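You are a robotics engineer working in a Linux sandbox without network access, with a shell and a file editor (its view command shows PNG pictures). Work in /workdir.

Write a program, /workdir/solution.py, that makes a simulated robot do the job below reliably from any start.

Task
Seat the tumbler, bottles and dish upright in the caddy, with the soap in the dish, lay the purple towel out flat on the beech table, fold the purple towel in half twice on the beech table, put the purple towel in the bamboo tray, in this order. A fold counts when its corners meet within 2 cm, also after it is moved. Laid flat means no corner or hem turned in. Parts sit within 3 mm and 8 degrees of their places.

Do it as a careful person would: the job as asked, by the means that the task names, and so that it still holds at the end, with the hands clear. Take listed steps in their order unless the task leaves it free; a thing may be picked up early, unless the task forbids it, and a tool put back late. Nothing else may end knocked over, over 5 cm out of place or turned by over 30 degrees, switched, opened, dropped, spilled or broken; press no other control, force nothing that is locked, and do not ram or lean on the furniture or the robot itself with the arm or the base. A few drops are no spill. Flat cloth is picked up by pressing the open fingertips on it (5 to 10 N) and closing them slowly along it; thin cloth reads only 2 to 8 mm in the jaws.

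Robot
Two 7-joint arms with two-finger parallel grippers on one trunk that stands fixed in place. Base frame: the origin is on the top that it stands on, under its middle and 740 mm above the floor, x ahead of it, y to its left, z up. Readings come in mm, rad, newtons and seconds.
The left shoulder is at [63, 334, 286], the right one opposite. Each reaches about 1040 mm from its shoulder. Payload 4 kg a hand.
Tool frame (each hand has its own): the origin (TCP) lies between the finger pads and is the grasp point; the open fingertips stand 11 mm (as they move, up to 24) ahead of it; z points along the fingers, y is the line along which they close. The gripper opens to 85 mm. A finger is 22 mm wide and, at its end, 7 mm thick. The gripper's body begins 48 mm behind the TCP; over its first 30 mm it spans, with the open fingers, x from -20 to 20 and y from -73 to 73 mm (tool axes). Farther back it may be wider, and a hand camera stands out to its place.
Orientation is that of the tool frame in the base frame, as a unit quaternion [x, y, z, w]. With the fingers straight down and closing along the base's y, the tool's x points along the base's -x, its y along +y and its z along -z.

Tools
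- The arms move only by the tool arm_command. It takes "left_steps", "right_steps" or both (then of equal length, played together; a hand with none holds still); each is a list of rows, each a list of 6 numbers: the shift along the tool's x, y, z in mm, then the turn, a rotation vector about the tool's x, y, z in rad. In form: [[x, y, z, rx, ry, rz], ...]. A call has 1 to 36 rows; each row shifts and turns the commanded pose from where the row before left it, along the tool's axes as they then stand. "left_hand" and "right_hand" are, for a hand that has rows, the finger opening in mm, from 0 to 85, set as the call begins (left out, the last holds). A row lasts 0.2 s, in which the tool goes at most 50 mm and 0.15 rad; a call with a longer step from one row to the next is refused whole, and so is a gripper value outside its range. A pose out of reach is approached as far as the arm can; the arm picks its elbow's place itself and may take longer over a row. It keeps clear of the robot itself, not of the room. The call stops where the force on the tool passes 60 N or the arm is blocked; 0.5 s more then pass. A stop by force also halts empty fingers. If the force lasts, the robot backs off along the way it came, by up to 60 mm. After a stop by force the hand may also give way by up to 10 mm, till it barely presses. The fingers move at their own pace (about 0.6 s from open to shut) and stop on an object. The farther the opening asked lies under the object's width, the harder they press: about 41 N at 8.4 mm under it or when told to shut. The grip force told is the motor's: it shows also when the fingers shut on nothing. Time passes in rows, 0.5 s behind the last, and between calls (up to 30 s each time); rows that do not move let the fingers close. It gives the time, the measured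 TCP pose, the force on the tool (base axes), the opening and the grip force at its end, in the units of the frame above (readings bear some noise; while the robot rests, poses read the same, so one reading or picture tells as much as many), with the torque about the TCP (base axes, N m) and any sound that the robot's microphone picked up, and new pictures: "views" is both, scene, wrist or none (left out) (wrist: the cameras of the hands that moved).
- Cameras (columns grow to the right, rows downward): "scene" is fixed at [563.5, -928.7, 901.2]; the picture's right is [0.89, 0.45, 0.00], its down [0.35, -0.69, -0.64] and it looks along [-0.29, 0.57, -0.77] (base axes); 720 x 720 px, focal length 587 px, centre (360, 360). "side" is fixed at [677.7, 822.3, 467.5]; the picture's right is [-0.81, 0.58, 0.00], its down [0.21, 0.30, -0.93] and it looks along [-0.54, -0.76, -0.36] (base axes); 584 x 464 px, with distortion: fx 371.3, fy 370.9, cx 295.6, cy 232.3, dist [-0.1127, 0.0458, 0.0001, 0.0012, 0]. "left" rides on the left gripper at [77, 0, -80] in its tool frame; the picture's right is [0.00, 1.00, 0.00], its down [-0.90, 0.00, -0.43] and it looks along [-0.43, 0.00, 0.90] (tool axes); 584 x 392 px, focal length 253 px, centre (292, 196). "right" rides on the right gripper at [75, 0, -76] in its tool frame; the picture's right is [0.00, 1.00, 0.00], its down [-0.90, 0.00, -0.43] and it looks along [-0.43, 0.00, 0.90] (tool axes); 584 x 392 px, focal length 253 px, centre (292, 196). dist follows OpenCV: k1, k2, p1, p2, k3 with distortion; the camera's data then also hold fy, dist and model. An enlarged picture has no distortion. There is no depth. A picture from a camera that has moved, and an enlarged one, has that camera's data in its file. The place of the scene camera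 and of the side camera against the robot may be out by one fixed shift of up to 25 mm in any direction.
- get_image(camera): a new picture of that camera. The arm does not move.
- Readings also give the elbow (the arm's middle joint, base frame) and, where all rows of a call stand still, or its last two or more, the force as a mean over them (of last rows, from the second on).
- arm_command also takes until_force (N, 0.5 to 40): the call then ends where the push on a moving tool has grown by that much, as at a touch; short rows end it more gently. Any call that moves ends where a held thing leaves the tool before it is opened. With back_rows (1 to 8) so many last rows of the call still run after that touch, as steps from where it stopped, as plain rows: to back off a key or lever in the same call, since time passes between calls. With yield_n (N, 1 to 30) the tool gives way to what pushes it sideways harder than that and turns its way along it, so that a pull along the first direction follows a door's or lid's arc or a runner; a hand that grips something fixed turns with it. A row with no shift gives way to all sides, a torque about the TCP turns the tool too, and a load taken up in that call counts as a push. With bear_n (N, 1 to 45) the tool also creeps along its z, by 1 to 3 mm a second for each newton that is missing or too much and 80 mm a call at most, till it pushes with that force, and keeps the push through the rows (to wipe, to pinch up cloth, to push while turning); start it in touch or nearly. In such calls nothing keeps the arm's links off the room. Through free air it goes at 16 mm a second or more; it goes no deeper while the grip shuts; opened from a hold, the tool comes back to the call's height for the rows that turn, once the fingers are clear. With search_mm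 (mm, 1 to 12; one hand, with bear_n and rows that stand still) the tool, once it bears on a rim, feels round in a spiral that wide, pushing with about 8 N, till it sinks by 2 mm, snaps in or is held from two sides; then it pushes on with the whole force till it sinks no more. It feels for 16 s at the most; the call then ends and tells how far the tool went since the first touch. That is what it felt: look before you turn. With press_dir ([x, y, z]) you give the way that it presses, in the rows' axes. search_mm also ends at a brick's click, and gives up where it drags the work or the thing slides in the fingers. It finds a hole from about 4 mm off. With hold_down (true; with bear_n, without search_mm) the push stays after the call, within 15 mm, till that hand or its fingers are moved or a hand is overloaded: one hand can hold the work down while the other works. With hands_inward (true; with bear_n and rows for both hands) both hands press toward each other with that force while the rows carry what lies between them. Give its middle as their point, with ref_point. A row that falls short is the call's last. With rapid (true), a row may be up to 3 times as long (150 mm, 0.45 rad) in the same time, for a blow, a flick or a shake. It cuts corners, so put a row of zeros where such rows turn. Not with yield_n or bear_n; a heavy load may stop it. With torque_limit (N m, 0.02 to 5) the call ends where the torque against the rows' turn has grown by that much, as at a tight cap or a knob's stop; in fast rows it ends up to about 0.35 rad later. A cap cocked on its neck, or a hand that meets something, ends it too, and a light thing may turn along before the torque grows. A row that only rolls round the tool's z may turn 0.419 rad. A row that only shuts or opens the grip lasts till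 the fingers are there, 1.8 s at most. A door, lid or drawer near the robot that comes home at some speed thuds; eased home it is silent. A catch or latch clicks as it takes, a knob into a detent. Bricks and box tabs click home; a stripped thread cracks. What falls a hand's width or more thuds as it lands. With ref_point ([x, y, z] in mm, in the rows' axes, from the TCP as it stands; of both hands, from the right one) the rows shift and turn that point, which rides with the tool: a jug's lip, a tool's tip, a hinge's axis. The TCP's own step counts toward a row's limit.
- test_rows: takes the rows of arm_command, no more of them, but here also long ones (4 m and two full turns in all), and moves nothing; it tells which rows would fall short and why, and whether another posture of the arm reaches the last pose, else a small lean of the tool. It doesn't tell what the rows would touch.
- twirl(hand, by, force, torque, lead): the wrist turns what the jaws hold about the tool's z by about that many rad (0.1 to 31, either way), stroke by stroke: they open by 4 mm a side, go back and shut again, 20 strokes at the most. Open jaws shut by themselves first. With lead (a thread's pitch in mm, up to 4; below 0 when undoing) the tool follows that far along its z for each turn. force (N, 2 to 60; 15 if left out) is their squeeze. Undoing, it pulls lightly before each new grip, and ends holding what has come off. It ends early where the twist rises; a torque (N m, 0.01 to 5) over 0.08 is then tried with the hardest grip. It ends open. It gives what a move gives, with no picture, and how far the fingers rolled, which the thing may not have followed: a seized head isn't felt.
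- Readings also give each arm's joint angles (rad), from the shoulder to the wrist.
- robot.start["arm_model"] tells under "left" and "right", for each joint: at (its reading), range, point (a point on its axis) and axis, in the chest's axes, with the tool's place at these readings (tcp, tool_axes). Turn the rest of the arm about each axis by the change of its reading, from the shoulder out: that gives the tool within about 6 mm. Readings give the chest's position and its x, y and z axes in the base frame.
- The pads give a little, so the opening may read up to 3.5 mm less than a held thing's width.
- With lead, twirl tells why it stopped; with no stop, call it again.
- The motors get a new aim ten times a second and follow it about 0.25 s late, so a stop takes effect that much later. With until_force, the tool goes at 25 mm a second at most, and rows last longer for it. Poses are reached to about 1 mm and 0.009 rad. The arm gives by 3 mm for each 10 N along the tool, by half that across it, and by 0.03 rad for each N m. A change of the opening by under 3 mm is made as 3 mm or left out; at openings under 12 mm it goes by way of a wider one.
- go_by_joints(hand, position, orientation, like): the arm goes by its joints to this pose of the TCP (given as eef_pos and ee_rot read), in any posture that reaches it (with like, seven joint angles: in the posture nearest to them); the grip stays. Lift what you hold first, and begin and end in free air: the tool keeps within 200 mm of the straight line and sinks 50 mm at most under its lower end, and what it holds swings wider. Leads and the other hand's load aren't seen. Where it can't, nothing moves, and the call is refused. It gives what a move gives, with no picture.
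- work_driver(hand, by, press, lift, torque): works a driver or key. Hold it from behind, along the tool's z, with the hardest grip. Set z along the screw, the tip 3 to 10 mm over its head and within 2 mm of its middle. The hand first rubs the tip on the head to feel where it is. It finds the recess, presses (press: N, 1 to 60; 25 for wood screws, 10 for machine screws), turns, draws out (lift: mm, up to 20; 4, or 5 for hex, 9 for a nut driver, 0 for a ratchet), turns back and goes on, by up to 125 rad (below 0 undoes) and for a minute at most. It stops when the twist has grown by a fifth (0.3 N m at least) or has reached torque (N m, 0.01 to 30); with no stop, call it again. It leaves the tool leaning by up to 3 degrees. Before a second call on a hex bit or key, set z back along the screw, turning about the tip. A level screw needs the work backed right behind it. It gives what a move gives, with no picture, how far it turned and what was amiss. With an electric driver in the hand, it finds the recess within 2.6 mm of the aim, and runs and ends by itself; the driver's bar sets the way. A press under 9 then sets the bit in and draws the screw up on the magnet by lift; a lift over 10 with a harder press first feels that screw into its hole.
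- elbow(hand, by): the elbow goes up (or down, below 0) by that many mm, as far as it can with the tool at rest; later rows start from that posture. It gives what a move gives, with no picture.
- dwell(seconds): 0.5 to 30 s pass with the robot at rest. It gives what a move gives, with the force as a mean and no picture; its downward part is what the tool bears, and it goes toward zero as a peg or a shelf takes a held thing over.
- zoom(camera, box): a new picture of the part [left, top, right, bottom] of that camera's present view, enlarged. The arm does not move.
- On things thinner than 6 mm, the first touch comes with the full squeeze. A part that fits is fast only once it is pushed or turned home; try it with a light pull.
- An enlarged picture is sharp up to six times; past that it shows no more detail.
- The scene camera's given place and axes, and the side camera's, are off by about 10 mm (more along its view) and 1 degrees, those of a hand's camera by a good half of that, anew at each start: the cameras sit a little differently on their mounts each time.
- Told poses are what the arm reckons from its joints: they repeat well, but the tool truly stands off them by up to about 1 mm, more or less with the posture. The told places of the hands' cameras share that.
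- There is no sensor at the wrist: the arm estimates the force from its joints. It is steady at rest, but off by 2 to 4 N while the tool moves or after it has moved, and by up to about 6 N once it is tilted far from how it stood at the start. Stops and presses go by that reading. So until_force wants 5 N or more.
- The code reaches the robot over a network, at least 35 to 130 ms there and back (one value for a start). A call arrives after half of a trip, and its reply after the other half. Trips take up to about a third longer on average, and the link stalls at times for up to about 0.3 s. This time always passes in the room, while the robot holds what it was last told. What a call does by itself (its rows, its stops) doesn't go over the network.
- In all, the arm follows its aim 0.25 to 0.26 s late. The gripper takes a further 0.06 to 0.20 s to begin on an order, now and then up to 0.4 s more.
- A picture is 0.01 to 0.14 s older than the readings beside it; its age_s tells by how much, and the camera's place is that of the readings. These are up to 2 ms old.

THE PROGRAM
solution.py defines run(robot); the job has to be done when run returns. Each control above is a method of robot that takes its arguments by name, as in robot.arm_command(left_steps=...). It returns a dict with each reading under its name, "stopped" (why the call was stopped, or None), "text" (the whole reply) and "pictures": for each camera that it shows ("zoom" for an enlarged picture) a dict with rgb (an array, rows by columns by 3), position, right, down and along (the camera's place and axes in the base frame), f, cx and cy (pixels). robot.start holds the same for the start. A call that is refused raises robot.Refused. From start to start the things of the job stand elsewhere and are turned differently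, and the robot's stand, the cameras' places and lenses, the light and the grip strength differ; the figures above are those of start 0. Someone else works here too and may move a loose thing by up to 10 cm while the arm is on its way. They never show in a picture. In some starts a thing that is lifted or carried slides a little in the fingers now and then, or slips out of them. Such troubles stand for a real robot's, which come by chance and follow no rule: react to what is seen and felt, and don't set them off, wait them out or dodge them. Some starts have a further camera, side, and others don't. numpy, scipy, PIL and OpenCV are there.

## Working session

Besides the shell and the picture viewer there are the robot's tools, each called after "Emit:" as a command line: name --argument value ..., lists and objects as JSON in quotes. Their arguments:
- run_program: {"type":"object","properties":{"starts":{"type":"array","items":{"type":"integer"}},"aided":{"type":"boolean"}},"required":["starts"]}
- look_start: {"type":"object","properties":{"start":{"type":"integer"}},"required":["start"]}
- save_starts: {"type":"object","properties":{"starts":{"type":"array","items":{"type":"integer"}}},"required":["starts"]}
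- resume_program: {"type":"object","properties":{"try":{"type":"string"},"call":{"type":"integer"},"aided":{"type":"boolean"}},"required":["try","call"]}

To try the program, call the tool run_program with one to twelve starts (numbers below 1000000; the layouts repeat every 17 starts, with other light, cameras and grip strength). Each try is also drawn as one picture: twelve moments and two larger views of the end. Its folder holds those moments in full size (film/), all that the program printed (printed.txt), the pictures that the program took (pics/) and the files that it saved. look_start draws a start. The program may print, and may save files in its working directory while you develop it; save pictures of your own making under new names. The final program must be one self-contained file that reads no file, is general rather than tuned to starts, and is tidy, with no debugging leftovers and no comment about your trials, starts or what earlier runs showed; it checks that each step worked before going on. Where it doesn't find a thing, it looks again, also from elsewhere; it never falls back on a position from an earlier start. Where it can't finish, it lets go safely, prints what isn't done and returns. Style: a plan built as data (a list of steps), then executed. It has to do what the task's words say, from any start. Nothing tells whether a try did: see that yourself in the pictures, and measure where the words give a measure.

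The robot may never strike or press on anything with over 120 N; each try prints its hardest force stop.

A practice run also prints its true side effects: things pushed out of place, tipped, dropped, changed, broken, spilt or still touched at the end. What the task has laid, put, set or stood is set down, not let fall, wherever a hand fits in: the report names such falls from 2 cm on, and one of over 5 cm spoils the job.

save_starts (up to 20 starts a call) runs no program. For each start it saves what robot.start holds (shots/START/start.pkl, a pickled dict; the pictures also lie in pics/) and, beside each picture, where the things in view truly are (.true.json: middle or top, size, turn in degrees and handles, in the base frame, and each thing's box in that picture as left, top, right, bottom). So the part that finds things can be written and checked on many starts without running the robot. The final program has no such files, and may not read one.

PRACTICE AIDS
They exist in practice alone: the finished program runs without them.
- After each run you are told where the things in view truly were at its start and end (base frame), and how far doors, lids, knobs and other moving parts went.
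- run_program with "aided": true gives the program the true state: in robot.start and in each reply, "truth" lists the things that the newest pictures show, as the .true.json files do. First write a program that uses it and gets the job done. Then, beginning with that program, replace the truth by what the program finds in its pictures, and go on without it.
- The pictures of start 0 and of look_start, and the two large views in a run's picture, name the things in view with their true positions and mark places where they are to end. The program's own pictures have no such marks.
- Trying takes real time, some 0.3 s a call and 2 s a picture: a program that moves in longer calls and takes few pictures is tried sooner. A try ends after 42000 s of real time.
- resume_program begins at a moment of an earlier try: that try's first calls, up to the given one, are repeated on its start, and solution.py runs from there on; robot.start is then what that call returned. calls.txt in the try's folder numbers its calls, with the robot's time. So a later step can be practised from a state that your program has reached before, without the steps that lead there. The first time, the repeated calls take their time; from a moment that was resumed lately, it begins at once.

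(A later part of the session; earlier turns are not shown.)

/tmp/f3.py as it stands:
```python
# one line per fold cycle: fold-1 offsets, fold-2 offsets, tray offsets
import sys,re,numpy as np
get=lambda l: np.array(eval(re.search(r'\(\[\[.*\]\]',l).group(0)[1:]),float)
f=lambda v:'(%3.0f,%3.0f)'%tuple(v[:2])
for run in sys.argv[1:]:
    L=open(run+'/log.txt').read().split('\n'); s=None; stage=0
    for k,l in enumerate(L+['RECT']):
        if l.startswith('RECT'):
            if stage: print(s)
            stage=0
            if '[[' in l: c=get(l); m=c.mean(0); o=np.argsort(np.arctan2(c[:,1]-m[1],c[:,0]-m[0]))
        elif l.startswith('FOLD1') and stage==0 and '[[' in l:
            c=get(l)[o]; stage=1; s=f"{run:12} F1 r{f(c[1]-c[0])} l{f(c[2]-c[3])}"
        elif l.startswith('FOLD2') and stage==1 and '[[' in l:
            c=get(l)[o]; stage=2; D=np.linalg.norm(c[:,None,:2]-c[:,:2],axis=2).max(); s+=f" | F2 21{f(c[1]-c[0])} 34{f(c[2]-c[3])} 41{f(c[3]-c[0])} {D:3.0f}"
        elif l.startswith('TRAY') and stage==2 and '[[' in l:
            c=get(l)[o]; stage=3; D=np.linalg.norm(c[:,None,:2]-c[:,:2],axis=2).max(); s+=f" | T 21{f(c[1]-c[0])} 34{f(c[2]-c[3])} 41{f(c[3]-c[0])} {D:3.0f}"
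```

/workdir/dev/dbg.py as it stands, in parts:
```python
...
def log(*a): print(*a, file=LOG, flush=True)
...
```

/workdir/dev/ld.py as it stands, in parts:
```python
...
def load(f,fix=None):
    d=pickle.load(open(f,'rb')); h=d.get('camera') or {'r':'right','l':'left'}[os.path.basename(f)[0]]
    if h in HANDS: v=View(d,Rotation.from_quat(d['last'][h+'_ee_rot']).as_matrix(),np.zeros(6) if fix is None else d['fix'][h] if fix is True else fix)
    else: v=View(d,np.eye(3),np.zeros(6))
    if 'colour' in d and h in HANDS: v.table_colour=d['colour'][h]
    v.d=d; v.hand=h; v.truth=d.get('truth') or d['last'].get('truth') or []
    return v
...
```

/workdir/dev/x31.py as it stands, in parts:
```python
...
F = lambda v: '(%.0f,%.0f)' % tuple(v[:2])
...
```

```bash
cd /workdir; sed -n 260,502p dev/p2_caddy.py
```

```text
    def others(self, part):
        return [p for p in self.parts if not part.same(p)]

    def waiting(self):
        """The loose parts with a seat to go to, in the order that lets a hand lean over seats that are still empty."""
        nearness = [length(self.caddy.place((*at, 0))[:2] - SHOULDER[RIGHT][:2]) for at in (BIG_RING, DISH_SEAT)]
        order = ['tumbler', 'bottle', 'dish', 'soap'] if nearness[0] < nearness[1] else ['dish', 'soap', 'bottle', 'tumbler']
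        return sorted((part for part in self.loose() if self.free_seats(part)),
                      key=lambda p: (self.caddy.distance(p.position) > 6, order.index(p.kind.name), -p.stance, -p.position[1]))

    def free_seats(self, part):
        if part.kind is SOAP and not any(p.kind is DISH for p in self.seated()):
            return []
        return [seat for seat in self.seats() if seat.kind is part.kind and not any(seat.same(p) for p in self.others(part))]

    def resting_places(self, part):
        """Where a part could be stood, or a lying one laid another way round: the most open spots that are level."""
        others, size = self.others(part) + [self.caddy], part.kind.size
        spots = [np.array([x, y, 0.]) for x in range(300, 481, 45) for y in np.arange(self.outermost, -400, 35)]
        for spot in sorted(spots, key=lambda s: -min(p.distance(s + 20 * UP) for p in others))[:8]:
            shades = np.median([sample(view.tinted(BRIGHTNESS), view.pixel(spot + ring(size[0] + 30, 3)))
                                for view in self.views], axis=0)
            for spin in (0, 90, 45, 135)[:1 if is_round(part.kind) else 4] if np.ptp(shades) < 0.5 else ():
                yield resting(part.kind, spot, heading(RIGHT, spot) + spin, X, UP)
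            for yaw in range(0, 360, 45) if part.stance else ():
                yield resting(part.kind, spot, yaw, UP, Y if is_on_edge(part) else X)

    # ---- planning

    def room(self, pose, opening, things, load=None):
        """How far the hand, and any load, stay off some things and the table in a pose; below zero if it cannot be had."""
        axes, (elbow, wrist) = pose.axes, elbow_and_wrist(RIGHT, pose.position, pose.axes)
        if (reach_margin(RIGHT, pose.position, axes) < -12 or unit(wrist - elbow) @ axes[:, 2] > 0.95
                or max(abs(last_joint(RIGHT, pose)), abs(wrist_twist(RIGHT, pose.position, pose.yaw))) > 160):
            return -1.
        shape = np.vstack([*fingers(opening), HAND_BODY])
        shape[:, :3] = pose.position + shape[:, :3] @ axes.T
        gaps = [gap(shape, self.arms.obstacles) - 5, np.min((shape[:, 2] - shape[:, 3])[-len(HAND_BODY):]) - 10]
        shape = np.vstack([shape, balls(wrist, elbow, 46)] + ([np.pad(load.points[::4], ((0, 0), (0, 1)))] if load else []))
        return min(gaps + [np.min(thing.distance(shape[:, :3]) - shape[:, 3]) for thing in things])

    def holds(self, part, width, pitch, thing, others):
        """The best tool poses, each with its cost, in which the open hand holds a part that rests as `thing` does."""
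        beside = [p for p in others + [self.caddy] if p.kind not in (CADDY, DISH) or p.distance(thing.position) > 6]
        found = []
        for spin in range(0, 360, 15 if is_round(part.kind) and thing.stance != 1 else 180):
            pose, room = tool_at(thing, grip_on(part, width, spin, pitch)), 12.
            for rise in (0, 25, 60):
                if room > 0:
                    room = min(room, self.room(offset(pose, rise * way_out(thing)), min(width + FINGER_ROOM, WIDE_OPEN), beside))
            if room > 1.5:
                found.append((60 / room + abs(last_joint(RIGHT, pose)) / 20, pose))
        return sorted(found, key=lambda pair: pair[0])[:3]

    @staticmethod
    def carrying(transfer):
        """The tool's poses as it carries a part from over where it was to over its seat."""
        ends = [offset(pose, (transfer.height - (thing.points if is_round(thing.kind) else thing.position)[..., 2].min()) * way_out(thing))
                for pose, thing in ((transfer.pick, transfer.part), (transfer.place, transfer.seat))]
        return between(RIGHT, *ends, 12)

    def plan(self, part, seats, others):
        """The best way to bring a part into one of the seats past the other parts, or None."""
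        if not seats or part.stance and seats[0].seated and not is_round(part.kind):    # the fingers would meet the rim
            return None
        transfers = []
        pitches = PITCHES.get((part.stance, seats[0].stance), ())
        for width, pitch in product(grip_widths(part, seats), dict.fromkeys(size * sign for size in pitches for sign in (1, -1))):
            awkward = abs(abs(pitch) - pitches[0]) / 3 + (width - part.kind.size[1]) / 2
            if any(transfer.cost < 10 + awkward for transfer in transfers):
                continue
            picks = self.holds(part, width, pitch, part, others)
            for seat in seats if picks else ():
                transfers += [Transfer(cost + more + awkward, part, seat, width, pick, place, None)
                              for (cost, pick), (more, place) in product(picks, self.holds(part, width, pitch, seat, others))]
        for transfer, height in product(sorted(transfers, key=lambda t: t.cost), (62, 90, 120, 170)):
            transfer = transfer._replace(height=height)
            if all(self.room(pose, transfer.width, others + [self.caddy], part.carried(transfer.pick, pose)) > 8
                   for pose in self.carrying(transfer)[1:-1]):
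                return transfer
        return None

    def detour(self, part, seats, others):
        """A way to set a part down so that it can be seated from there, or at least stood up."""
        places = list(self.resting_places(part))
        for goals in (seats, [p for p in places if part.stance and not p.stance][:1]):
            ways = []
            for place in places:
                there = goals and self.plan(part, [place], others)
                onward = there and self.plan(place, goals, others)
                if onward:
                    ways.append(there._replace(cost=there.cost + 2 * onward.cost))
                    if ways[-1].cost < 65:
                        break
            if ways:
                return min(ways, key=lambda way: way.cost)
        return None

    def seat_is_open(self, part, others):
        """Whether the hand could hold the part in one of its seats with ease."""
        standing = part._replace(axes=np.eye(3))
        return any(cost < 40 for seat in self.free_seats(part) for pitch in (0, 22, -22, 30, -30)
                   for cost, _ in self.holds(standing, part.kind.size[1], pitch, seat, others))

    def way_in(self, part, seats):
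        """A transfer that seats a part or brings it a step nearer to that, and what carries it out."""
        transfer = self.plan(part, seats, self.others(part))
        return (transfer, self.insert) if transfer else (seats and self.detour(part, seats, self.others(part)), self.set_down)

    def way_off(self, part, first, crowded):
        """A transfer that takes a part away from a crowded spot where it hinders the first one, and what carries it out."""
        others = self.others(part)
        seats = [seat for seat in self.free_seats(part)
                 if not part.seated and self.seat_is_open(first, [p for p in others if not first.same(p)] + [seat])]
        transfer, finish = self.way_in(part, seats)
        if transfer:
            return transfer, finish
        places = [place for place in self.resting_places(part) if place.stance == min(part.stance, 1)
                  and length(place.middle - crowded) > length(part.middle - crowded) + 40]
        return self.plan(part, places, others), self.set_down

    def next_move(self):
        """The next transfer on the way to seating the first part in the order, and what carries it out."""
        first = self.measure(self.waiting()[0])
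        transfer, finish = self.way_in(first, self.free_seats(first))
        shut_in = not self.seat_is_open(first, self.others(first)) and self.seat_is_open(first, [])
        crowded = (self.free_seats(first)[0] if shut_in else first).middle
        for neighbour in sorted(self.others(first), key=lambda part: length(part.middle - crowded)):
            if not transfer and (not neighbour.seated or shut_in and is_round(neighbour.kind)):
                transfer, finish = self.way_off(self.measure(neighbour), first, crowded)
        NOTE('plan', transfer)
        if not transfer:
            raise Trouble(f'the hand finds no way to move the {first.kind.name}')
        return transfer, finish

    # ---- moving a part

    def seat_next(self):
        """Seats one more part; if the hand cannot get at that one, it moves it or its neighbours first."""
        count = len(self.seated())
        for _ in range(6):
            if not self.waiting():
                raise Trouble('no loose part was found')
            transfer, finish = self.next_move()
            finish(transfer, self.pick(transfer))
            if len(self.seated()) > count:
                return
        raise Trouble('no further part went into a seat')

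    def pick(self, transfer):
        """Takes hold of the part if it is still there. Returns where it is in the tool's frame."""
        arms, part, pick = self.arms, transfer.part, transfer.pick
        width, out = transfer.width, way_out(part)
        self.go(offset(pick, 55 * out), width + FINGER_ROOM)
        seen, share = fit(part, [self.hand_view(part.middle + 50 * CUBE)], (4, 4, 4, 2, 2, 3))
        NOTE('above', seen, share)
        if share < 0.35 or length(seen.middle - part.middle) > 5:
            raise Trouble(f'the {part.kind.name} has been moved')
        arms.move({RIGHT: [offset(pick, 12 * out), pick]}, step=5, until_force=9)
        if length(arms.position(RIGHT) - pick.position) > 7:
            raise Trouble(f'the fingers met something beside the {part.kind.name}')
        arms.grip({RIGHT: width - SQUEEZE})
        NOTE('grip', arms.opening(RIGHT), arms.state['right_grip_force'])
        self.parts = self.others(part)
        self.way_back, self.touched = arms.pose(RIGHT), True
        self.check_grip(transfer)
        held = part.moved(-arms.position(RIGHT), arms.axes(RIGHT).T, arms.position(RIGHT))
        return held._replace(position=held.position - (0, held.middle[1], 0), sunk=-1.)

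    def check_grip(self, transfer):
        if abs(self.arms.opening(RIGHT) - transfer.width) > 5 or self.arms.state['right_grip_force'] < 5:
            raise Trouble(f'the {transfer.part.kind.name} is not in the jaws')

    def hand_view(self, points):
        arms = self.arms
        shapes = [(finger[:, None, :3] + finger[:, None, 3:] * CUBE).reshape(-1, 3) for finger in fingers(arms.opening(RIGHT))]
        return arms.view(RIGHT, points).without(arms.position(RIGHT) + shape @ arms.axes(RIGHT).T for shape in shapes)

    def set_down(self, transfer, held):
        """Sets the held part down on the table."""
        arms = self.arms
        arms.move({RIGHT: self.carrying(transfer) + [offset(transfer.place, 25 * UP)]}, step=30, rest=1)
        self.check_grip(transfer)
        arms.move({RIGHT: [offset(transfer.place, rise * UP) for rise in (23, -5)]}, step=2, until_force=6)
        self.parts.append(transfer.seat._replace(position=transfer.seat.position + arms.position(RIGHT) - transfer.place.position))
        self.let_go(transfer.width + FINGER_ROOM)

    def insert(self, transfer, held):
        """Lines the held part up with its seat by sight, and lowers it in."""
        arms, kind = self.arms, held.kind
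        index = int(np.argmin([length(seat.middle - transfer.seat.middle) + 99 * (seat.kind is not kind) for seat in self.seats()]))
        depth = SEAT_DEPTH[kind.name]
        hover = offset(transfer.place, (depth + 16) * way_out(transfer.seat))
        arms.move({RIGHT: self.carrying(transfer) + [hover]}, step=30, rest=1)
        self.check_grip(transfer)
        part = held.moved(arms.position(RIGHT), arms.axes(RIGHT), np.zeros(3))
        views, doubt = [self.hand_view(self.caddy.points).without([part.points])], (2, 2, 0.5, 0.5, 0.3, 1)
        if kind is SOAP:    # the hand and the seated parts hide most of the caddy
            dish = next(p for p in self.seated() if p.kind is DISH)
            self.take_caddy(self.caddy.carried(dish, fit(dish, views, doubt)[0]))
        elif not self.refit_caddy(views, doubt):
            raise Trouble('the caddy is not where it was')
        seat = self.seats()[index]
        rotation, up = misfit(part, seat), seat.axes[:, 2]
        goal = pose_of(seat.position + rotation @ (arms.position(RIGHT) - part.position), rotation @ arms.axes(RIGHT))
        goal = SPOIL(goal, up)
        arms.move({RIGHT: offset(goal, (depth + 8) * up)}, step=5, swing=4, rest=1)
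        NOTE('entry', (arms.position(RIGHT) - goal.position) @ seat.axes, held.moved(arms.position(RIGHT), arms.axes(RIGHT), np.zeros(3)))
        arms.move({RIGHT: [offset(goal, rise * up) for rise in (depth + 5, 0)]}, step=2, until_force=6)
        NOTE('short', (arms.position(RIGHT) - goal.position) @ seat.axes)
        if (arms.position(RIGHT) - goal.position) @ up > 0.45 * depth:
            reply = arms.call('arm_command', right_steps=[[0.] * 6], bear_n=8, search_mm=6, press_dir=(-up @ arms.axes(RIGHT)).tolist())
            NOTE('searched', (arms.position(RIGHT) - goal.position) @ seat.axes, reply['text'][:330].replace('\n', ' '))
            if is_round(kind) and (arms.position(RIGHT) - goal.position) @ up > 0.5 * depth:
                arms.move({RIGHT: offset(goal, (depth + 16) * up)}, step=15)
                raise Trouble(f'the {kind.name} does not go into its seat')
        drag = (arms.position(RIGHT) - goal.position) * (1, 1, 0)
        self.let_go(transfer.width + FINGER_ROOM - 4, up)
        self.parts.append(seat)
        if not self.inspect(drag):
            raise Trouble('the caddy is not where it was')

    def let_go(self, opening, up=UP):
        arms = self.arms
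        arms.grip({RIGHT: opening})
        self.way_back = None
        arms.move({RIGHT: [offset(arms.pose(RIGHT), rise * up) for rise in (20, 60)]}, step=20)

    def recover(self):
        """Puts anything in the jaws back where it was taken, and surveys the table again."""
        arms, back = self.arms, self.way_back
        if back and arms.state['right_grip_force'] > 5:
            if length(arms.position(RIGHT) - back.position) > 10:
                self.go(offset(back, 35 * UP))
                arms.move({RIGHT: back}, step=3, until_force=7)
        if back:
            self.let_go(min(arms.opening(RIGHT) + FINGER_ROOM + SQUEEZE, WIDE_OPEN))
        arms.move({RIGHT: offset(arms.pose(RIGHT), max(0, 160 - arms.position(RIGHT)[2]) * UP)})
        self.survey()


def NOTE(*a): pass
def SPOIL(goal, up): return goal
```

```bash
cd /workdir; cat /tmp/sv.py; python3 /tmp/sv.py runs/038_start3/390_take_side.png runs/038_start3/392_put_in_side.png runs/038_start3/394_smooth_out_side.png runs/038_start3/396_smooth_out_side.png; for s in 40 44 1 11 3; do echo == $s; grep -A24 'STEP put the towel in the tray' runs/038_start$s/log.txt | grep -E 'take_pinch|put_in_take|act_put_in|# tray' | cut -c1-200; done
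```

```text
import cv2,numpy as np,sys
ims=[]
for f in sys.argv[1:]:
    im=cv2.imread(f); b,g,r=[np.log(im[...,i].astype(float)+8) for i in range(3)]
    m=(r+b-2*g>0.3)&(b>r-0.05); m=cv2.morphologyEx(m.astype(np.uint8),cv2.MORPH_OPEN,np.ones((3,3)))
    n,l,st,c=cv2.connectedComponentsWithStats(m); cx,cy=c[1+st[1:,4].argmax()].astype(int)
    c=im[max(cy-75,0):cy+65,max(cx-100,0):cx+100]; ims.append(cv2.resize(c,(500,350),interpolation=cv2.INTER_CUBIC))
cv2.imwrite('/tmp/v.png',np.hstack(ims))
== 40
   # tray [388.5 266.1  -2.3] -174.40 0.95
282_take_pinch t554 L[494, -82, 42]w80.1F1 R[328, -91, 40]w80.1F2 ([[303,-200,7],[294,-187,3],[296,-183,28],[295,-198,17]],0.27)  
283_take_pinch t555 L[495, -82, 33]w80.1F2 R[328, -91, 31]w80.1F3 ([[303,-200,7],[294,-187,3],[296,-182,28],[295,-198,17]],0.27)  
284_take_pinch t558 L[499, -133, 36]w17.9F17 R[335, -140, 34]w19.3F22 ([[302,-213,12],[295,-202,3],[299,-187,38],[293,-208,22]],0.19)  
285_put_in_take t561 L[476, 215, 120]w16.8F3 R[309, 196, 120]w17.9F3 ([[282,145,38],[276,149,34],[275,145,66],[275,138,47]],0.14)  
287_act_put_in t564 L[472, 270, 54]w16.8F4 R[305, 254, 55]w17.9F4 ([[279,183,15],[273,184,9],[270,196,29],[271,179,21]],0.18)  
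== 44
   # tray [385.3 256.9  -1.8] -0.59 0.95
273_take_pinch t552 L[492, -82, 40]w80.3F3 R[323, -92, 40]w80.3F1 ([[306,-191,10],[297,-190,4],[292,-181,23],[296,-196,13]],0.27)  
274_take_pinch t553 L[492, -82, 34]w80.3F3 R[323, -92, 34]w80.3F3 ([[306,-191,10],[297,-190,4],[292,-180,23],[296,-196,14]],0.27)  
275_take_pinch t556 L[496, -135, 36]w14.4F18 R[329, -140, 36]w17.3F20 ([[306,-211,13],[297,-209,4],[292,-194,28],[295,-214,19]],0.2)  
276_put_in_take t560 L[467, 198, 120]w13.7F2 R[298, 196, 119]w16.6F4 ([[276,143,39],[264,148,31],[259,149,63],[264,144,43]],0.15)  
278_act_put_in t563 L[470, 253, 55]w13.7F2 R[302, 254, 54]w16.6F4 ([[276,180,18],[266,184,10],[260,200,31],[265,183,21]],0.18)  
== 1
   # tray [395.6 251.5  -2.8] 0.71 0.95
326_take_pinch t618 L[498, -83, 40]w80.4F1 R[328, -87, 40]w80.4F2 ([[304,-192,8],[299,-184,3],[295,-179,24],[293,-193,16]],0.27)  
327_take_pinch t619 L[498, -83, 31]w80.4F1 R[328, -87, 31]w80.4F1 ([[304,-192,8],[299,-184,4],[295,-178,26],[293,-193,17]],0.27)  
328_take_pinch t622 L[501, -134, 36]w19.2F21 R[333, -133, 34]w16.8F25 ([[305,-206,10],[300,-199,4],[303,-184,38],[294,-206,20]],0.19)  
329_put_in_take t626 L[479, 192, 117]w18.0F1 R[310, 187, 114]w16.1F3 ([[283,134,30],[275,138,26],[273,135,59],[274,127,38]],0.16)  
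331_act_put_in t628 L[480, 249, 55]w18.0F2 R[312, 246, 54]w16.1F2 ([[282,174,15],[274,176,9],[271,187,29],[273,171,22]],0.18)  
== 11
   # tray [380.2 287.6  -4. ] 3.29 0.96
297_take_pinch t603 L[496, -82, 39]w80.4F1 R[327, -90, 38]w80.4F2 ([[308,-191,9],[293,-187,3],[289,-176,21],[294,-190,16]],0.27)  
298_take_pinch t604 L[496, -82, 30]w80.4F4 R[327, -89, 31]w80.4F2 ([[307,-191,9],[293,-187,3],[289,-175,25],[294,-190,17]],0.27)  
299_take_pinch t607 L[498, -134, 35]w21.6F20 R[331, -136, 35]w20.9F22 ([[307,-211,9],[294,-207,3],[287,-185,26],[294,-208,19]],0.19)  
300_put_in_take t611 L[468, 232, 120]w18.7F2 R[300, 220, 119]w17.3F3 ([[278,172,37],[266,175,32],[262,174,100],[265,174,45]],0.14)  
302_act_put_in t614 L[464, 289, 55]w18.7F3 R[297, 278, 55]w16.8F4 ([[274,209,15],[263,213,9],[255,233,38],[263,213,31]],0.17)  
== 3
   # tray [399.7 252.8  -2.5] -179.19 0.91
386_take_pinch t790 L[484, -91, 40]w80.0F3 R[312, -89, 40]w80.0F2 ([[274,-187,12],[285,-178,24],[283,-171,3],[290,-177,6]],0.27)  
387_take_pinch t791 L[484, -90, 34]w80.5F4 R[312, -89, 33]w80.0F1 ([[274,-187,13],[285,-177,26],[283,-171,3],[290,-177,6]],0.27)  
388_take_pinch t794 L[485, -143, 36]w14.5F15 R[315, -135, 35]w20.5F25 ([[274,-207,14],[289,-180,37],[282,-190,3],[289,-197,6]],0.2)  
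389_put_in_take t798 L[481, 194, 123]w12.0F2 R[314, 188, 116]w16.0F1 ([[280,138,37],[286,143,53],[314,88,3],[301,141,37]],0.18)  
391_act_put_in t800 L[483, 250, 55]w11.5F3 R[316, 248, 54]w15.5F2 ([[281,179,12],[286,191,29],[309,161,62],[298,181,16]],0.19)  
```

View /tmp/v.png

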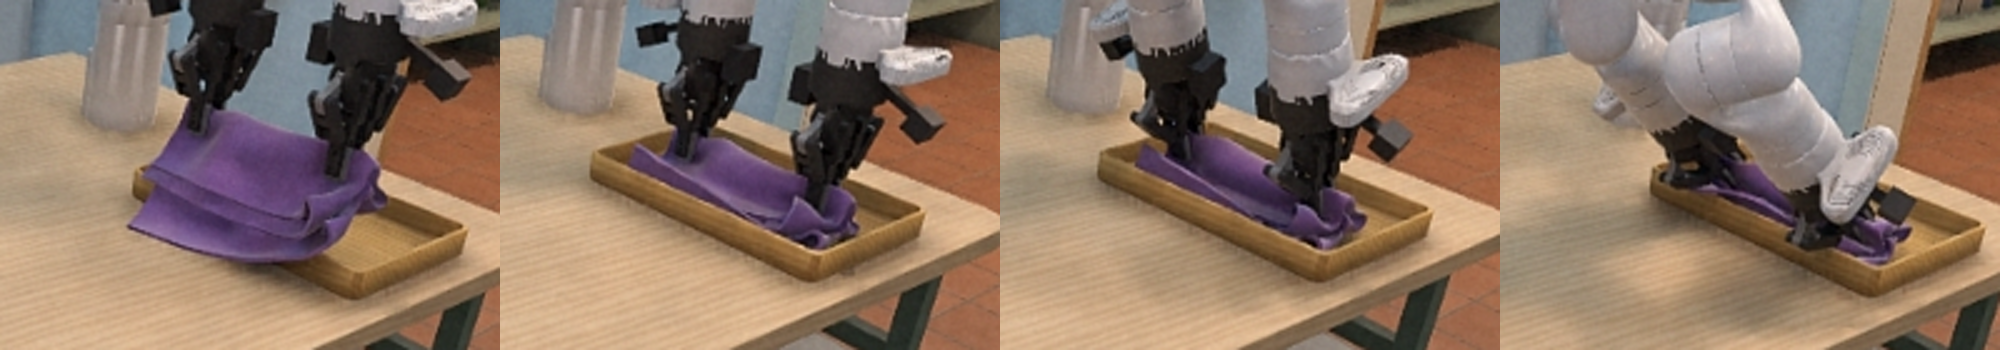

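```bash
cd /workdir; cat > /tmp/pi3.py <<'E'
import re,sys,glob,numpy as np
for d in sorted(glob.glob('/workdir/runs/0[23][0-9]_start*')):
    try: L=open(d+'/log.txt').read().splitlines()
    except Exception: continue
    for i,l in enumerate(L):
        if re.match(r'\d+_put_in_take ',l):
            def W(l): return re.findall(r'\]w([\d.]+)F(\d+)',l)
            def C(l):
                m=re.search(r'\((\[\[.*\]\]),',l); return np.array(eval(m.group(1))) if m else None
            pre=[x for x in L[i-4:i] if '_take_pinch' in x]
            c0=C(pre[0]); 
            if c0 is None: continue
            o=np.argsort(c0[:,2]); c1=C(l); 
            T=[x for x in L[i:i+40] if x.startswith('TRAY')]
            print(d[-12:],'pinch',W(pre[-1]),'lift',[w for w,f in W(l)],'z',re.findall(r'[LR]\[\d+, -?\d+, (\d+)\]',pre[-1]),'dy0',(c0[o,1]-c0[o[0],1]).tolist(),'dy1',(c1[o,1]-c1[o[1],1]).tolist(), re.sub(r'\(\[\[.*\]\], [\d.]+\)','',T[0])[:50] if T else '')
E
python3 /tmp/pi3.py
```

```text
s/020_start0 pinch [('17.7', '19'), ('19.1', '15')] lift ['16.1', '18.4'] z ['38', '36'] dy0 [0, -3, -8, 11] dy1 [-1, 0, -8, 3] TRAY True  [5, 19, 19]
s/020_start1 pinch [('17.2', '13'), ('18.0', '13')] lift ['16.1', '16.8'] z ['36', '35'] dy0 [0, 12, 41, 5] dy1 [-11, 0, 18, -4] TRAY False  [8, 36, 43]
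/020_start11 pinch [('20.9', '13'), ('21.1', '15')] lift ['19.7', '18.5'] z ['37', '36'] dy0 [0, -2, 11, -9] dy1 [4, 0, -6, -5] TRAY True  [4, 19, 19]
s/020_start3 pinch [('21.5', '16'), ('20.0', '14')] lift ['18.5', '18.8'] z ['40', '40'] dy0 [0, -1, -7, 15] dy1 [1, 0, -6, 2] TRAY False  [4, 15, 15]
s/020_start8 pinch [('20.8', '14'), ('18.2', '17')] lift ['17.6', '16.0'] z ['36', '36'] dy0 [0, 14, 8, 40] dy1 [-6, 0, -7, 12] TRAY False  [9, 28, 34]
s/021_start0 pinch [('14.5', '16'), ('20.0', '15')] lift ['13.6', '16.1'] z ['36', '36'] dy0 [0, -8, -9, 6] dy1 [21, 0, -12, -11] TRAY True  [10, 19, 19]
/021_start11 pinch [('19.7', '14'), ('20.9', '15')] lift ['18.0', '18.0'] z ['35', '36'] dy0 [0, -13, -11, 6] dy1 [3, 0, -40, -39] TRAY True  [18, 20, 30]
s/021_start3 pinch [('14.8', '15'), ('17.2', '11')] lift ['13.2', '16.0'] z ['36', '36'] dy0 [0, -5, -1, 21] dy1 [5, 0, -6, 6] TRAY True  [23, 16, 27]
s/021_start8 pinch [('16.6', '13'), ('19.2', '15')] lift ['16.0', '16.0'] z ['35', '37'] dy0 [0, -15, -5, 8] dy1 [-2, 0, 3, 9] TRAY True  [16, 23, 28]
/022_start17 pinch [('19.1', '14'), ('19.4', '15')] lift ['15.1', '18.0'] z ['35', '34'] dy0 [0, -8, -15, 2] dy1 [4, 0, -8, 2] TRAY True  [4, 15, 14]
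/022_start19 pinch [('16.4', '12'), ('17.6', '14')] lift ['16.0', '16.4'] z ['36', '35'] dy0 [0, -8, -9, 8] dy1 [2, 0, -8, -4] TRAY False  [3, 21, 19]
/022_start20 pinch [('18.7', '11'), ('19.3', '12')] lift ['18.4', '16.7'] z ['36', '36'] dy0 [0, -7, -10, 7] dy1 [6, 0, -1, 6] TRAY False  [7, 18, 23]
/023_start24 pinch [('20.8', '21'), ('22.4', '24')] lift ['19.2', '17.2'] z ['35', '35'] dy0 [0, -7, -7, 12] dy1 [4, 0, -8, 8] TRAY False  [2, 23, 21] {0: np.float64(24.16142824
/023_start24 pinch [('26.4', '16'), ('27.6', '23')] lift ['18.4', '16.8'] z ['35', '34'] dy0 [0, -7, -10, 6] dy1 [4, 0, -4, 6] TRAY True  [7, 13, 14] {0: np.float64(12.927365051
/023_start26 pinch [('22.0', '18'), ('22.4', '22')] lift ['18.0', '16.8'] z ['37', '35'] dy0 [0, -4, -6, 15] dy1 [-3, 0, -5, -6] TRAY False  [5, 17, 15] {}
/023_start28 pinch [('19.6', '19'), ('19.2', '19')] lift ['18.8', '16.3'] z ['36', '34'] dy0 [0, -10, -11, 3] dy1 [3, 0, -10, -7] TRAY True  [4, 17, 16] {0: np.float64(18.270365632
/027_start43 pinch [('22.1', '17'), ('20.5', '22')] lift ['19.8', '16.6'] z ['35', '35'] dy0 [0, -9, -10, 9] dy1 [1, 0, -11, -7] TRAY False  [2, 19, 17] [np.float64(20.7)]
/028_start12 pinch [('26.0', '16'), ('24.3', '21')] lift ['16.7', '13.7'] z ['36', '35'] dy0 [0, -5, -26, -17] dy1 [21, 0, -19, -24] TRAY True  [14, 16, 36] [np.float64(18.3)]
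/028_start13 pinch [('21.2', '19'), ('24.9', '28')] lift ['17.7', '18.8'] z ['37', '34'] dy0 [0, -2, -6, 20] dy1 [2, 0, -8, 5] TRAY False  [9, 25, 24] [np.float64(26.7)]
/028_start15 pinch [('16.9', '17'), ('18.4', '26')] lift ['15.5', '17.6'] z ['36', '36'] dy0 [0, -8, -19, -9] dy1 [18, 0, -17, -14] TRAY True  [5, 16, 16] [np.float64(17.8)]
/028_start16 pinch [('19.2', '18'), ('18.9', '22')] lift ['16.5', '17.6'] z ['35', '35'] dy0 [0, -4, -13, 16] dy1 [-1, 0, -11, 4] TRAY False  [4, 32, 28] [np.float64(32.7)]
s/028_start5 pinch [('20.1', '15'), ('17.7', '19')] lift ['16.8', '16.8'] z ['33', '34'] dy0 [0, -6, -20, 3] dy1 [-9, 0, -22, -15] TRAY True  [12, 20, 15] [np.float64(19.5)]
/031_start24 pinch [('20.8', '20'), ('26.8', '27')] lift ['19.2', '17.2'] z ['35', '34'] dy0 [0, -7, -8, 3] dy1 [4, 0, -9, -2] 
/033_start16 pinch [('17.6', '21'), ('23.2', '29')] lift ['15.9', '16.7'] z ['35', '34'] dy0 [0, -4, -8, 14] dy1 [4, 0, -5, -3] 
/034_start24 pinch [('22.4', '18'), ('24.8', '24')] lift ['18.4', '17.6'] z ['35', '34'] dy0 [0, -7, -7, 12] dy1 [3, 0, -9, 4] 
/034_start24 pinch [('19.2', '13'), ('8.4', '6')] lift ['18.4', '6.4'] z ['42', '44'] dy0 [0, -2, -6, 14] dy1 [18, 0, -10, -19] 
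/035_start24 pinch [('20.4', '20'), ('31.6', '25')] lift ['18.8', '20.8'] z ['35', '34'] dy0 [0, -7, -7, 12] dy1 [4, 0, -8, 5] 
/036_start24 pinch [('20.8', '19'), ('24.4', '24')] lift ['19.2', '17.6'] z ['35', '34'] dy0 [0, -7, -7, 12] dy1 [3, 0, -9, 4] 
/037_start24 pinch [('24.0', '20'), ('28.0', '25')] lift ['19.2', '17.6'] z ['35', '34'] dy0 [0, -7, -7, 12] dy1 [3, 0, -10, 4] 
s/038_start1 pinch [('19.2', '21'), ('16.8', '25')] lift ['18.0', '16.1'] z ['36', '34'] dy0 [0, -8, -9, 5] dy1 [4, 0, -7, 1] TRAY True  [8, 9, 9] [np.float64(8.0)]
/038_start11 pinch [('21.6', '20'), ('20.9', '22')] lift ['18.7', '17.3'] z ['35', '35'] dy0 [0, -4, -3, 11] dy1 [3, 0, 2, 2] TRAY False  [13, 21, 28] [np.float64(21.3)]
s/038_start3 pinch [('14.5', '15'), ('20.5', '25')] lift ['12.0', '16.0'] z ['36', '35'] dy0 [0, -6, -16, -7] dy1 [-53, 0, -3, 2] TRAY False  [7, 40, 47] []
/038_start40 pinch [('17.9', '17'), ('19.3', '22')] lift ['16.8', '17.9'] z ['36', '34'] dy0 [0, -13, -11, 4] dy1 [4, 0, -7, 0] TRAY True  [6, 12, 14] [np.float64(15.4)]
/038_start44 pinch [('14.4', '18'), ('17.3', '20')] lift ['13.7', '16.6'] z ['36', '36'] dy0 [0, -1, -6, 9] dy1 [5, 0, 1, 6] TRAY True  [10, 17, 22] [np.float64(17.4)]
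```

```bash
cd /workdir; grep -n -B14 -A10 'TROUBLE' runs/038_start43/log.txt | cut -c1-220 | head -60; cat runs/038_start43/*.txt | grep -i -E 'bottle|table' | head -20 | cut -c1-250
```

```text
100-   # seat bott[417,-382,57]t0.2/0 e(-39.4,29.0,-1.6) 0.00
101-   # seat bott[387,-412,52]t0.9/0 e(-69.0,-1.0,-7.1) 0.14
102-   # seat dish[522,-389,25]t0.2/8 e(-15.8,172.3,11.5)y-65.9 0.00
103-   # seat soap[522,-389,35]t0.2/0 e(128.2,100.3,15.5)y6.1 0.00
104-STEP seat part 3 of 6 in the caddy 129
105-071_view_from_go t131 R[543, -531, 215]w85.1F1   
106-072_look_at_view_from PIC right
107-073_view_from_go t133 R[395, -732, 216]w85.1F1   
108-074_look_at_view_from PIC right
109-   # part bott[469,-632,14]t90.8/90 e(-0.1,-0.6,-0.8) 0.64
110-   # plan bottle c18 to [ 417. -382.   57.] t0 lean 46/45 yaw -88/-70 h120
111-075_pick_go t140 R[469, -655, 82]w46.4F2   
112-076_pick_hand_view PIC right
113-   # above bott[467,-626,15]t90.6/90 e(4.0,35.4,-0.3) 0.22
114:   # TROUBLE the bottle has been moved
115-077_NOTE_scene PIC scene
116-078_execute_recover t142 R[469, -656, 160]w46.4F2   
117-079_survey_go t148 R[250, -585, 340]w85.1F1   
118-080_recover_survey PIC right
119-081_survey_go t150 R[449, -586, 341]w85.1F2   
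120-082_recover_survey PIC right
121-083_survey_go t153 R[451, -395, 340]w85.1F1   
122-084_recover_survey PIC right
123-085_survey_go t155 R[250, -395, 340]w85.1F2   
124-086_recover_survey PIC right
--
138-091_view_from_go t168 R[543, -565, 215]w85.1F2   
139-092_go_raise_elbow t170 R[543, -564, 216]w85.1F2   
140-093_look_at_view_from PIC right
141-094_view_from_go t173 R[385, -759, 215]w85.1F2   
142-095_look_at_view_from PIC right
143-   # part bott[463,-662,15]t89.7/90 e(0.1,-0.7,-0.3) 0.74
144-   # plan bottle c17 to [ 417. -382.   58.] t0 lean 45/45 yaw -98/-70 h120
145-096_pick_go t180 R[462, -686, 83]w46.4F2   
146-097_pick_hand_view PIC right
147-   # above bott[463,-662,14]t88.8/90 e(-0.1,-0.6,-0.9) 0.85
148-098_seat_next_pick t183 R[463, -685, 29]w46.4F1   
149-099_seat_next_pick t185 R[463, -685, 29]w29.4F1   
150-   # grip 29.40 20.40
151-100_seat_next_insert t187 R[457, -646, 153]w23.7F1  STOP stopped in row 8 (right hand): the held thing left the tool; the commanded pose is now the 
152:   # TROUBLE stopped in row 8 (right hand): the held thing left the tool; the commanded pose is now the measured one
153-101_NOTE_scene PIC scene
154-102_recover_let_go t188 R[457, -646, 154]w45.4F1   
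155-103_recover_let_go t190 R[457, -647, 214]w45.4F1   
156-104_let_go_raise_elbow t192 R[457, -646, 213]w45.4F2   
157-105_execute_recover t193 R[457, -647, 213]w45.4F2   
158-106_survey_go t198 R[250, -584, 340]w85.1F2   
159-107_recover_survey PIC right
160-108_survey_go t200 R[451, -586, 341]w85.1F1   
161-109_recover_survey PIC right
162-110_survey_go t202 R[450, -395, 340]w85.1F2   
--
320-201_insert_let_go t371 R[523, -391, 59]w49.9F1   
321-202_insert_let_go t373 R[523, -391, 120]w49.9F1   
322-203_view_from_go t376 R[477, -431, 240]w85.1F1   
323-204_side_views_view_from PIC right
324-205_view_from_go t378 R[398, -306, 239]w85.1F2   
325-206_side_views_view_from PIC right
326-   # caddy cadd[429,-399,21]t0.7/0 e(1.0,-1.1,-1.1)y-0.8 0.72
327-   # seat tumb[324,-406,61]t0.9/0 e(0.4,-0.1,-0.7) 0.89
   # plan bottle c22 to [ 455. -411.   58.] t0 lean 36/54 yaw 92/-85 h62
   # plan bottle c18 to [ 417. -382.   57.] t0 lean 46/45 yaw -88/-70 h120
   # TROUBLE the bottle has been moved
   # plan bottle c17 to [ 417. -382.   58.] t0 lean 45/45 yaw -98/-70 h120
   # plan bottle c10 to [ 417. -382.   58.] t0 lean 0/0 yaw 143/170 h62
Step "seat part 3 of 6 in the caddy": the bottle has been moved
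```

```bash
cd /workdir; python3 - <<'E'
import pickle,glob
for f in ['097_pick_hand_view','101_NOTE_scene','107_recover_survey']:
    p=pickle.load(open('runs/038_start43/'+f+'.pkl','rb'))
    print(f,[(t['name'],t.get('centre'),t.get('tilt'),t.get('yaw')) for t in p['truth'] if 'bottle' in t['name']])
E
grep -h -i -E 'left the tool' runs/0[123]*_start*/log.txt | grep -E 'insert|set_down' | cut -c1-120 | grep -v TROUBLE
```

```text
097_pick_hand_view [('travel bottle', [399.0, -600.0, 41.0], 0, 91.0), ('travel bottle', [456.0, -411.0, 59.0], 0, 62.0), ('travel bottle', [463.0, -661.0, 15.0], 90, -5.0)]
101_NOTE_scene [('travel bottle', [399.0, -600.0, 41.0], 0, 91.0), ('travel bottle', [456.0, -411.0, 59.0], 0, 62.0), ('travel bottle', [514.0, -962.0, -681.0], 151, 45.0)]
107_recover_survey [('travel bottle', [399.0, -600.0, 41.0], 0, 91.0), ('travel bottle', [456.0, -411.0, 59.0], 0, 62.0), ('travel bottle', [680.0, -1137.0, -725.0], 90, -122.0)]
314_seat_next_insert t563 R[448, -532, 185]w24.5F1  STOP stopped in row 5 (right hand): the held thing left the tool; th
081_seat_next_insert t133 R[240, -495, 137]w47.5F3  STOP stopped in row 4 (right hand): the held thing left the tool; th
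141_seat_next_set_down t268 R[332, -484, 127]w22.8F3  STOP stopped in row 5 (right hand): the held thing left the tool; 
111_seat_next_insert t193 R[320, -585, 129]w23.5F1  STOP stopped in row 4 (right hand): the held thing left the tool; th
042_seat_next_insert t78 R[158, -573, 194]w48.4F2  STOP stopped in row 6 (right hand): the held thing left the tool; the
060_seat_next_insert t107 R[346, -564, 101]w24.3F2  STOP stopped in row 10 (right hand): the held thing left the tool; t
121_seat_next_insert t212 R[398, -572, 128]w24.3F2  STOP stopped in row 5 (right hand): the held thing left the tool; th
176_seat_next_insert t307 R[544, -539, 90]w48.0F3  STOP stopped in row 6 (right hand): the held thing left the tool; the
060_seat_next_insert t113 R[366, -505, 152]w32.0F2  STOP stopped in row 4 (right hand): the held thing left the tool; th
066_seat_next_insert t110 R[420, -471, 93]w47.2F3  STOP stopped in row 4 (right hand): the held thing left the tool; the
146_seat_next_insert t253 R[508, -573, 98]w32.0F1  STOP stopped in row 5 (right hand): the held thing left the tool; the
100_seat_next_insert t187 R[457, -646, 153]w23.7F1  STOP stopped in row 8 (right hand): the held thing left the tool; th
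```

View /workdir/runs/038_start43/101_NOTE_scene.png

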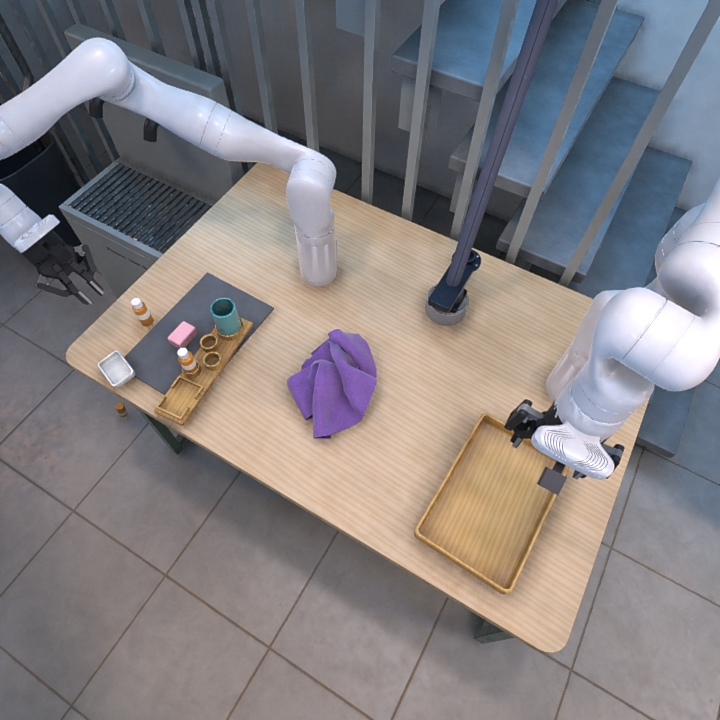

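```bash
cd /workdir; cat /tmp/f5.py; python3 /tmp/f3.py runs/038_start*; grep -n -B12 -A1 '^FOLD1' runs/038_start11/log.txt | cut -c1-220 | head -40
```

```text
import sys,re,numpy as np
get=lambda l: np.array(eval(re.search(r'\(\[\[.*\]\]',l).group(0)[1:]),float)
def hands(l):
    return {m[0]:np.array(eval(m[1]),float) for m in re.findall(r'([LR])(\[.*?\])w([\d.]+)F(\d+)',l)}
f=lambda v:'('+','.join('%3.0f'%x for x in v[:2])+')'
for run in sys.argv[1:]:
    L=open(run+'/log.txt').read().split('\n')
    for k,l in enumerate(L):
        if l.startswith('RECT True') and '[[' in l:
            c=get(l); m=c.mean(0); o=np.argsort(np.arctan2(c[:,1]-m[1],c[:,0]-m[0]))
            e=[j for j in range(k+1,len(L)) if L[j].startswith(('FOLD1','RECT'))]
            if not e or not L[e[0]].startswith('FOLD1') or '[[' not in L[e[0]]: continue
            S=L[k:e[0]]; P=[x for x in S if 'take_pinch' in x]; T=[x for x in S if 'fold_over_take' in x]; D=[x for x in S if '_fold_over t' in x]; far=[x for x in S if '# far' in x]
            if len(P)<3 or not D or not far: continue
            far=[np.array(x.split(),float) for x in re.findall(r'\[(.*?)\]',far[0])]
            F=get(L[e[0]])[o]; t=get(T[0])[o]; d=get(D[0])[o]; s=run[5:].replace('start','').ljust(7)
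            for n,(h,i,j) in enumerate((('R',1,0),('L',2,3))):
                s+=f" |{h} pin{f(get(P[1])[o][i]-hands(P[1])[h])} trk{f(far[n]-t[j,:2])} mv{f(F[j]-t[j])} laid{f(d[i]-hands(D[0])[h])} end{f(F[i]-hands(D[0])[h])} res{f(F[i]-F[j])}"
            print(s, 'span %.0f>%.0f'%tuple(np.linalg.norm((hands(x)['L']-hands(x)['R'])[:2]) for x in (P[1],D[0])))
runs/038_start1 F1 r(  6,-11) l( -5,-14) | F2 21(  5, -8) 34( -2,-14) 41( -4,  5)  16 | T 21(  8,  0) 34( -3, -9) 41(  2,  7)   9
runs/038_start11 F1 r( 14, -3) l(  3,-10) | F2 21( 15, -4) 34(  5,-14) 41( -4, 11)  24 | T 21( 12, -5) 34( 13,-16) 41(-12,  9)  28
runs/038_start11 F1 r(  9, -6) l( -8,-19)
runs/038_start3 F1 r( -1, -8) l(-28,-25)
runs/038_start3 F1 r(  7, -4) l( -9,-12) | F2 21(  7, -6) 34(-11, -9) 41(  2, -7)  19 | T 21(-12, 38) 34( -4, -6) 41(-25, 40)  47
runs/038_start40 F1 r(  9,-13) l( -7,-15) | F2 21(  9,-13) 34( -1,-15) 41(  2,  4)  18 | T 21(  6, -2) 34(  2,-12) 41( -4,  8)  14
runs/038_start44 F1 r( 10, -2) l(  1,-11) | F2 21(  9, -1) 34(  4,-15) 41( -5,  9)  17 | T 21( 10, -3) 34(  7,-15) 41( -7, 11)  22
376-256_outline_survey t528 L[400, 296, 330]w0.0F2 R[425, -25, 369]w85.2F2 ([[301,-200,9],[287,-197,3],[288,100,4],[291,90,12]],0.52)  
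377-257_outline_survey PIC right
378-   # overhang [ 0.4 -7.8] [-0.2  1.9]
379-   # oblong [249.  298.8 245.4 303. ] [1.9] 9.87 [12.7  0.8 -0.6  4.6]
380-258_<genexpr>_corner_gap t530 L[400, 297, 331]w0.0F1 R[285, 42, 246]w85.2F2 ([[301,-200,9],[287,-197,3],[288,100,4],[291,90,12]],0.52)  
381-259_<genexpr>_corner_gap PIC right
382-   # spread [5.7 3.2] [[0.0, 1.5]]
383-   # corner 3 [289.8  93.7]
384-260_<genexpr>_corner_gap t533 L[400, 297, 329]w0.0F0 R[284, -262, 245]w85.2F1 ([[301,-200,9],[287,-197,3],[288,100,4],[291,90,12]],0.52)  
385-261_<genexpr>_corner_gap PIC right
386-   # spread [15.7  5. ] [[2.0, 8.0], [2.5, 7.0], [3.0, 6.5]]
387-   # corner 0 [ 300.6 -198.4]
388:FOLD1 True ([[301, -200, 9], [287, -197, 3], [288, 100, 4], [291, 90, 12]], 0.52) [14, 10, 300] [np.float64(6.0), np.float64(14.0)]
389-STEP fold the towel in half again 533
--
455-314_smooth_out_rise t629 L[464, 311, 124]w80.4F1 R[296, 278, 121]w79.7F1 ([[273,211,15],[261,216,9],[249,225,26],[262,209,22]],0.27) STOP stopped in row 3 (left hand): the held thing left the tool; the commanded pose
456-315_smooth_out_rise t632 L[465, 358, 259]w80.4F1 R[296, 230, 259]w79.7F0 ([[273,211,15],[261,216,9],[249,225,26],[262,209,22]],0.27)  
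457-316_outline_survey t638 L[380, 308, 371]w85.2F1 R[400, -383, 330]w79.7F2 ([[273,211,15],[261,216,9],[249,225,26],[262,209,22]],0.27)  
458-317_outline_survey PIC left
459-   # in tray [377.2 283.9] [1. 0.] [261.8 160.9] 39075.54
460-318_is_in_tray_corner_gap t640 L[244, 142, 244]w85.2F1 R[400, -383, 330]w79.7F2 ([[273,211,15],[261,216,9],[249,225,26],[262,209,22]],0.27)  
461-319_is_in_tray_corner_gap PIC left
462-   # spread [ 2.7 17.8] [[2.5, 19.5], [15.5, 3.5], [16.0, 3.0]]
463-   # corner 0 [249.6 223.3]
464-TRAY False ([[273, 211, 15], [261, 216, 9], [249, 225, 26], [262, 209, 22]], 0.27) [13, 21, 28] [np.float64(21.3)]
465-   # oblong [267.1 155.4 250.3 157.1] [-9.7] 12.30 [15.3  5.5  4.4  3.8]
466-FOLD2 False ([[273, 211, 15], [261, 216, 9], [249, 225, 26], [262, 209, 22]], 0.27) [13, 21, 28] [np.float64(21.3)]
467:FOLD1 False ([[273, 211, 15], [261, 216, 9], [249, 225, 26], [262, 209, 22]], 0.27) [13, 21, 28] [np.float64(21.3)]
468-RECT False (array([377. , 280.5]), array([1., 0.]), array([270.5, 166.2])) 41701 ([[273, 211, 15], [261, 216, 9], [249, 225, 26], [262, 209, 22]], 0.27)
--
587-419_fold_over_brush_open t864 L[377, 82, 79]w0.0F1 R[388, -190, 81]w0.0F1 ([[289,-193,3],[373,-194,26],[355,95,14],[278,99,8]],0.52)  
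588-420_fold_over_brush_open t869 L[260, 78, 42]w0.0F2 R[271, -190, 42]w0.0F1 ([[288,-193,3],[297,-199,9],[270,80,17],[278,99,7]],0.52)  
589-421_LOOK_side PIC side
590-422_brush_open_rise t871 L[259, 137, 260]w0.0F1 R[271, -249, 260]w0.0F3 ([[288,-193,3],[297,-199,9],[270,80,17],[278,99,7]],0.52)  
591-423_outline_survey t874 L[400, 297, 331]w0.0F1 R[425, -16, 370]w85.2F1 ([[288,-193,3],[297,-199,9],[270,80,17],[278,99,7]],0.52)  
592-424_outline_survey PIC right
593-   # overhang [  5.5 -13.1] [-10.1   0.5]
594-   # oblong [244.3 299.7 246.9 308.2] [1.9] 7.01 [10.4  1.7  4.9  8.7]
595-425_<genexpr>_corner_gap t876 L[400, 297, 330]w0.0F1 R[271, 41, 247]w85.2F1 ([[288,-193,3],[297,-199,9],[270,80,17],[278,99,7]],0.52)  
596-426_<genexpr>_corner_gap PIC right
```

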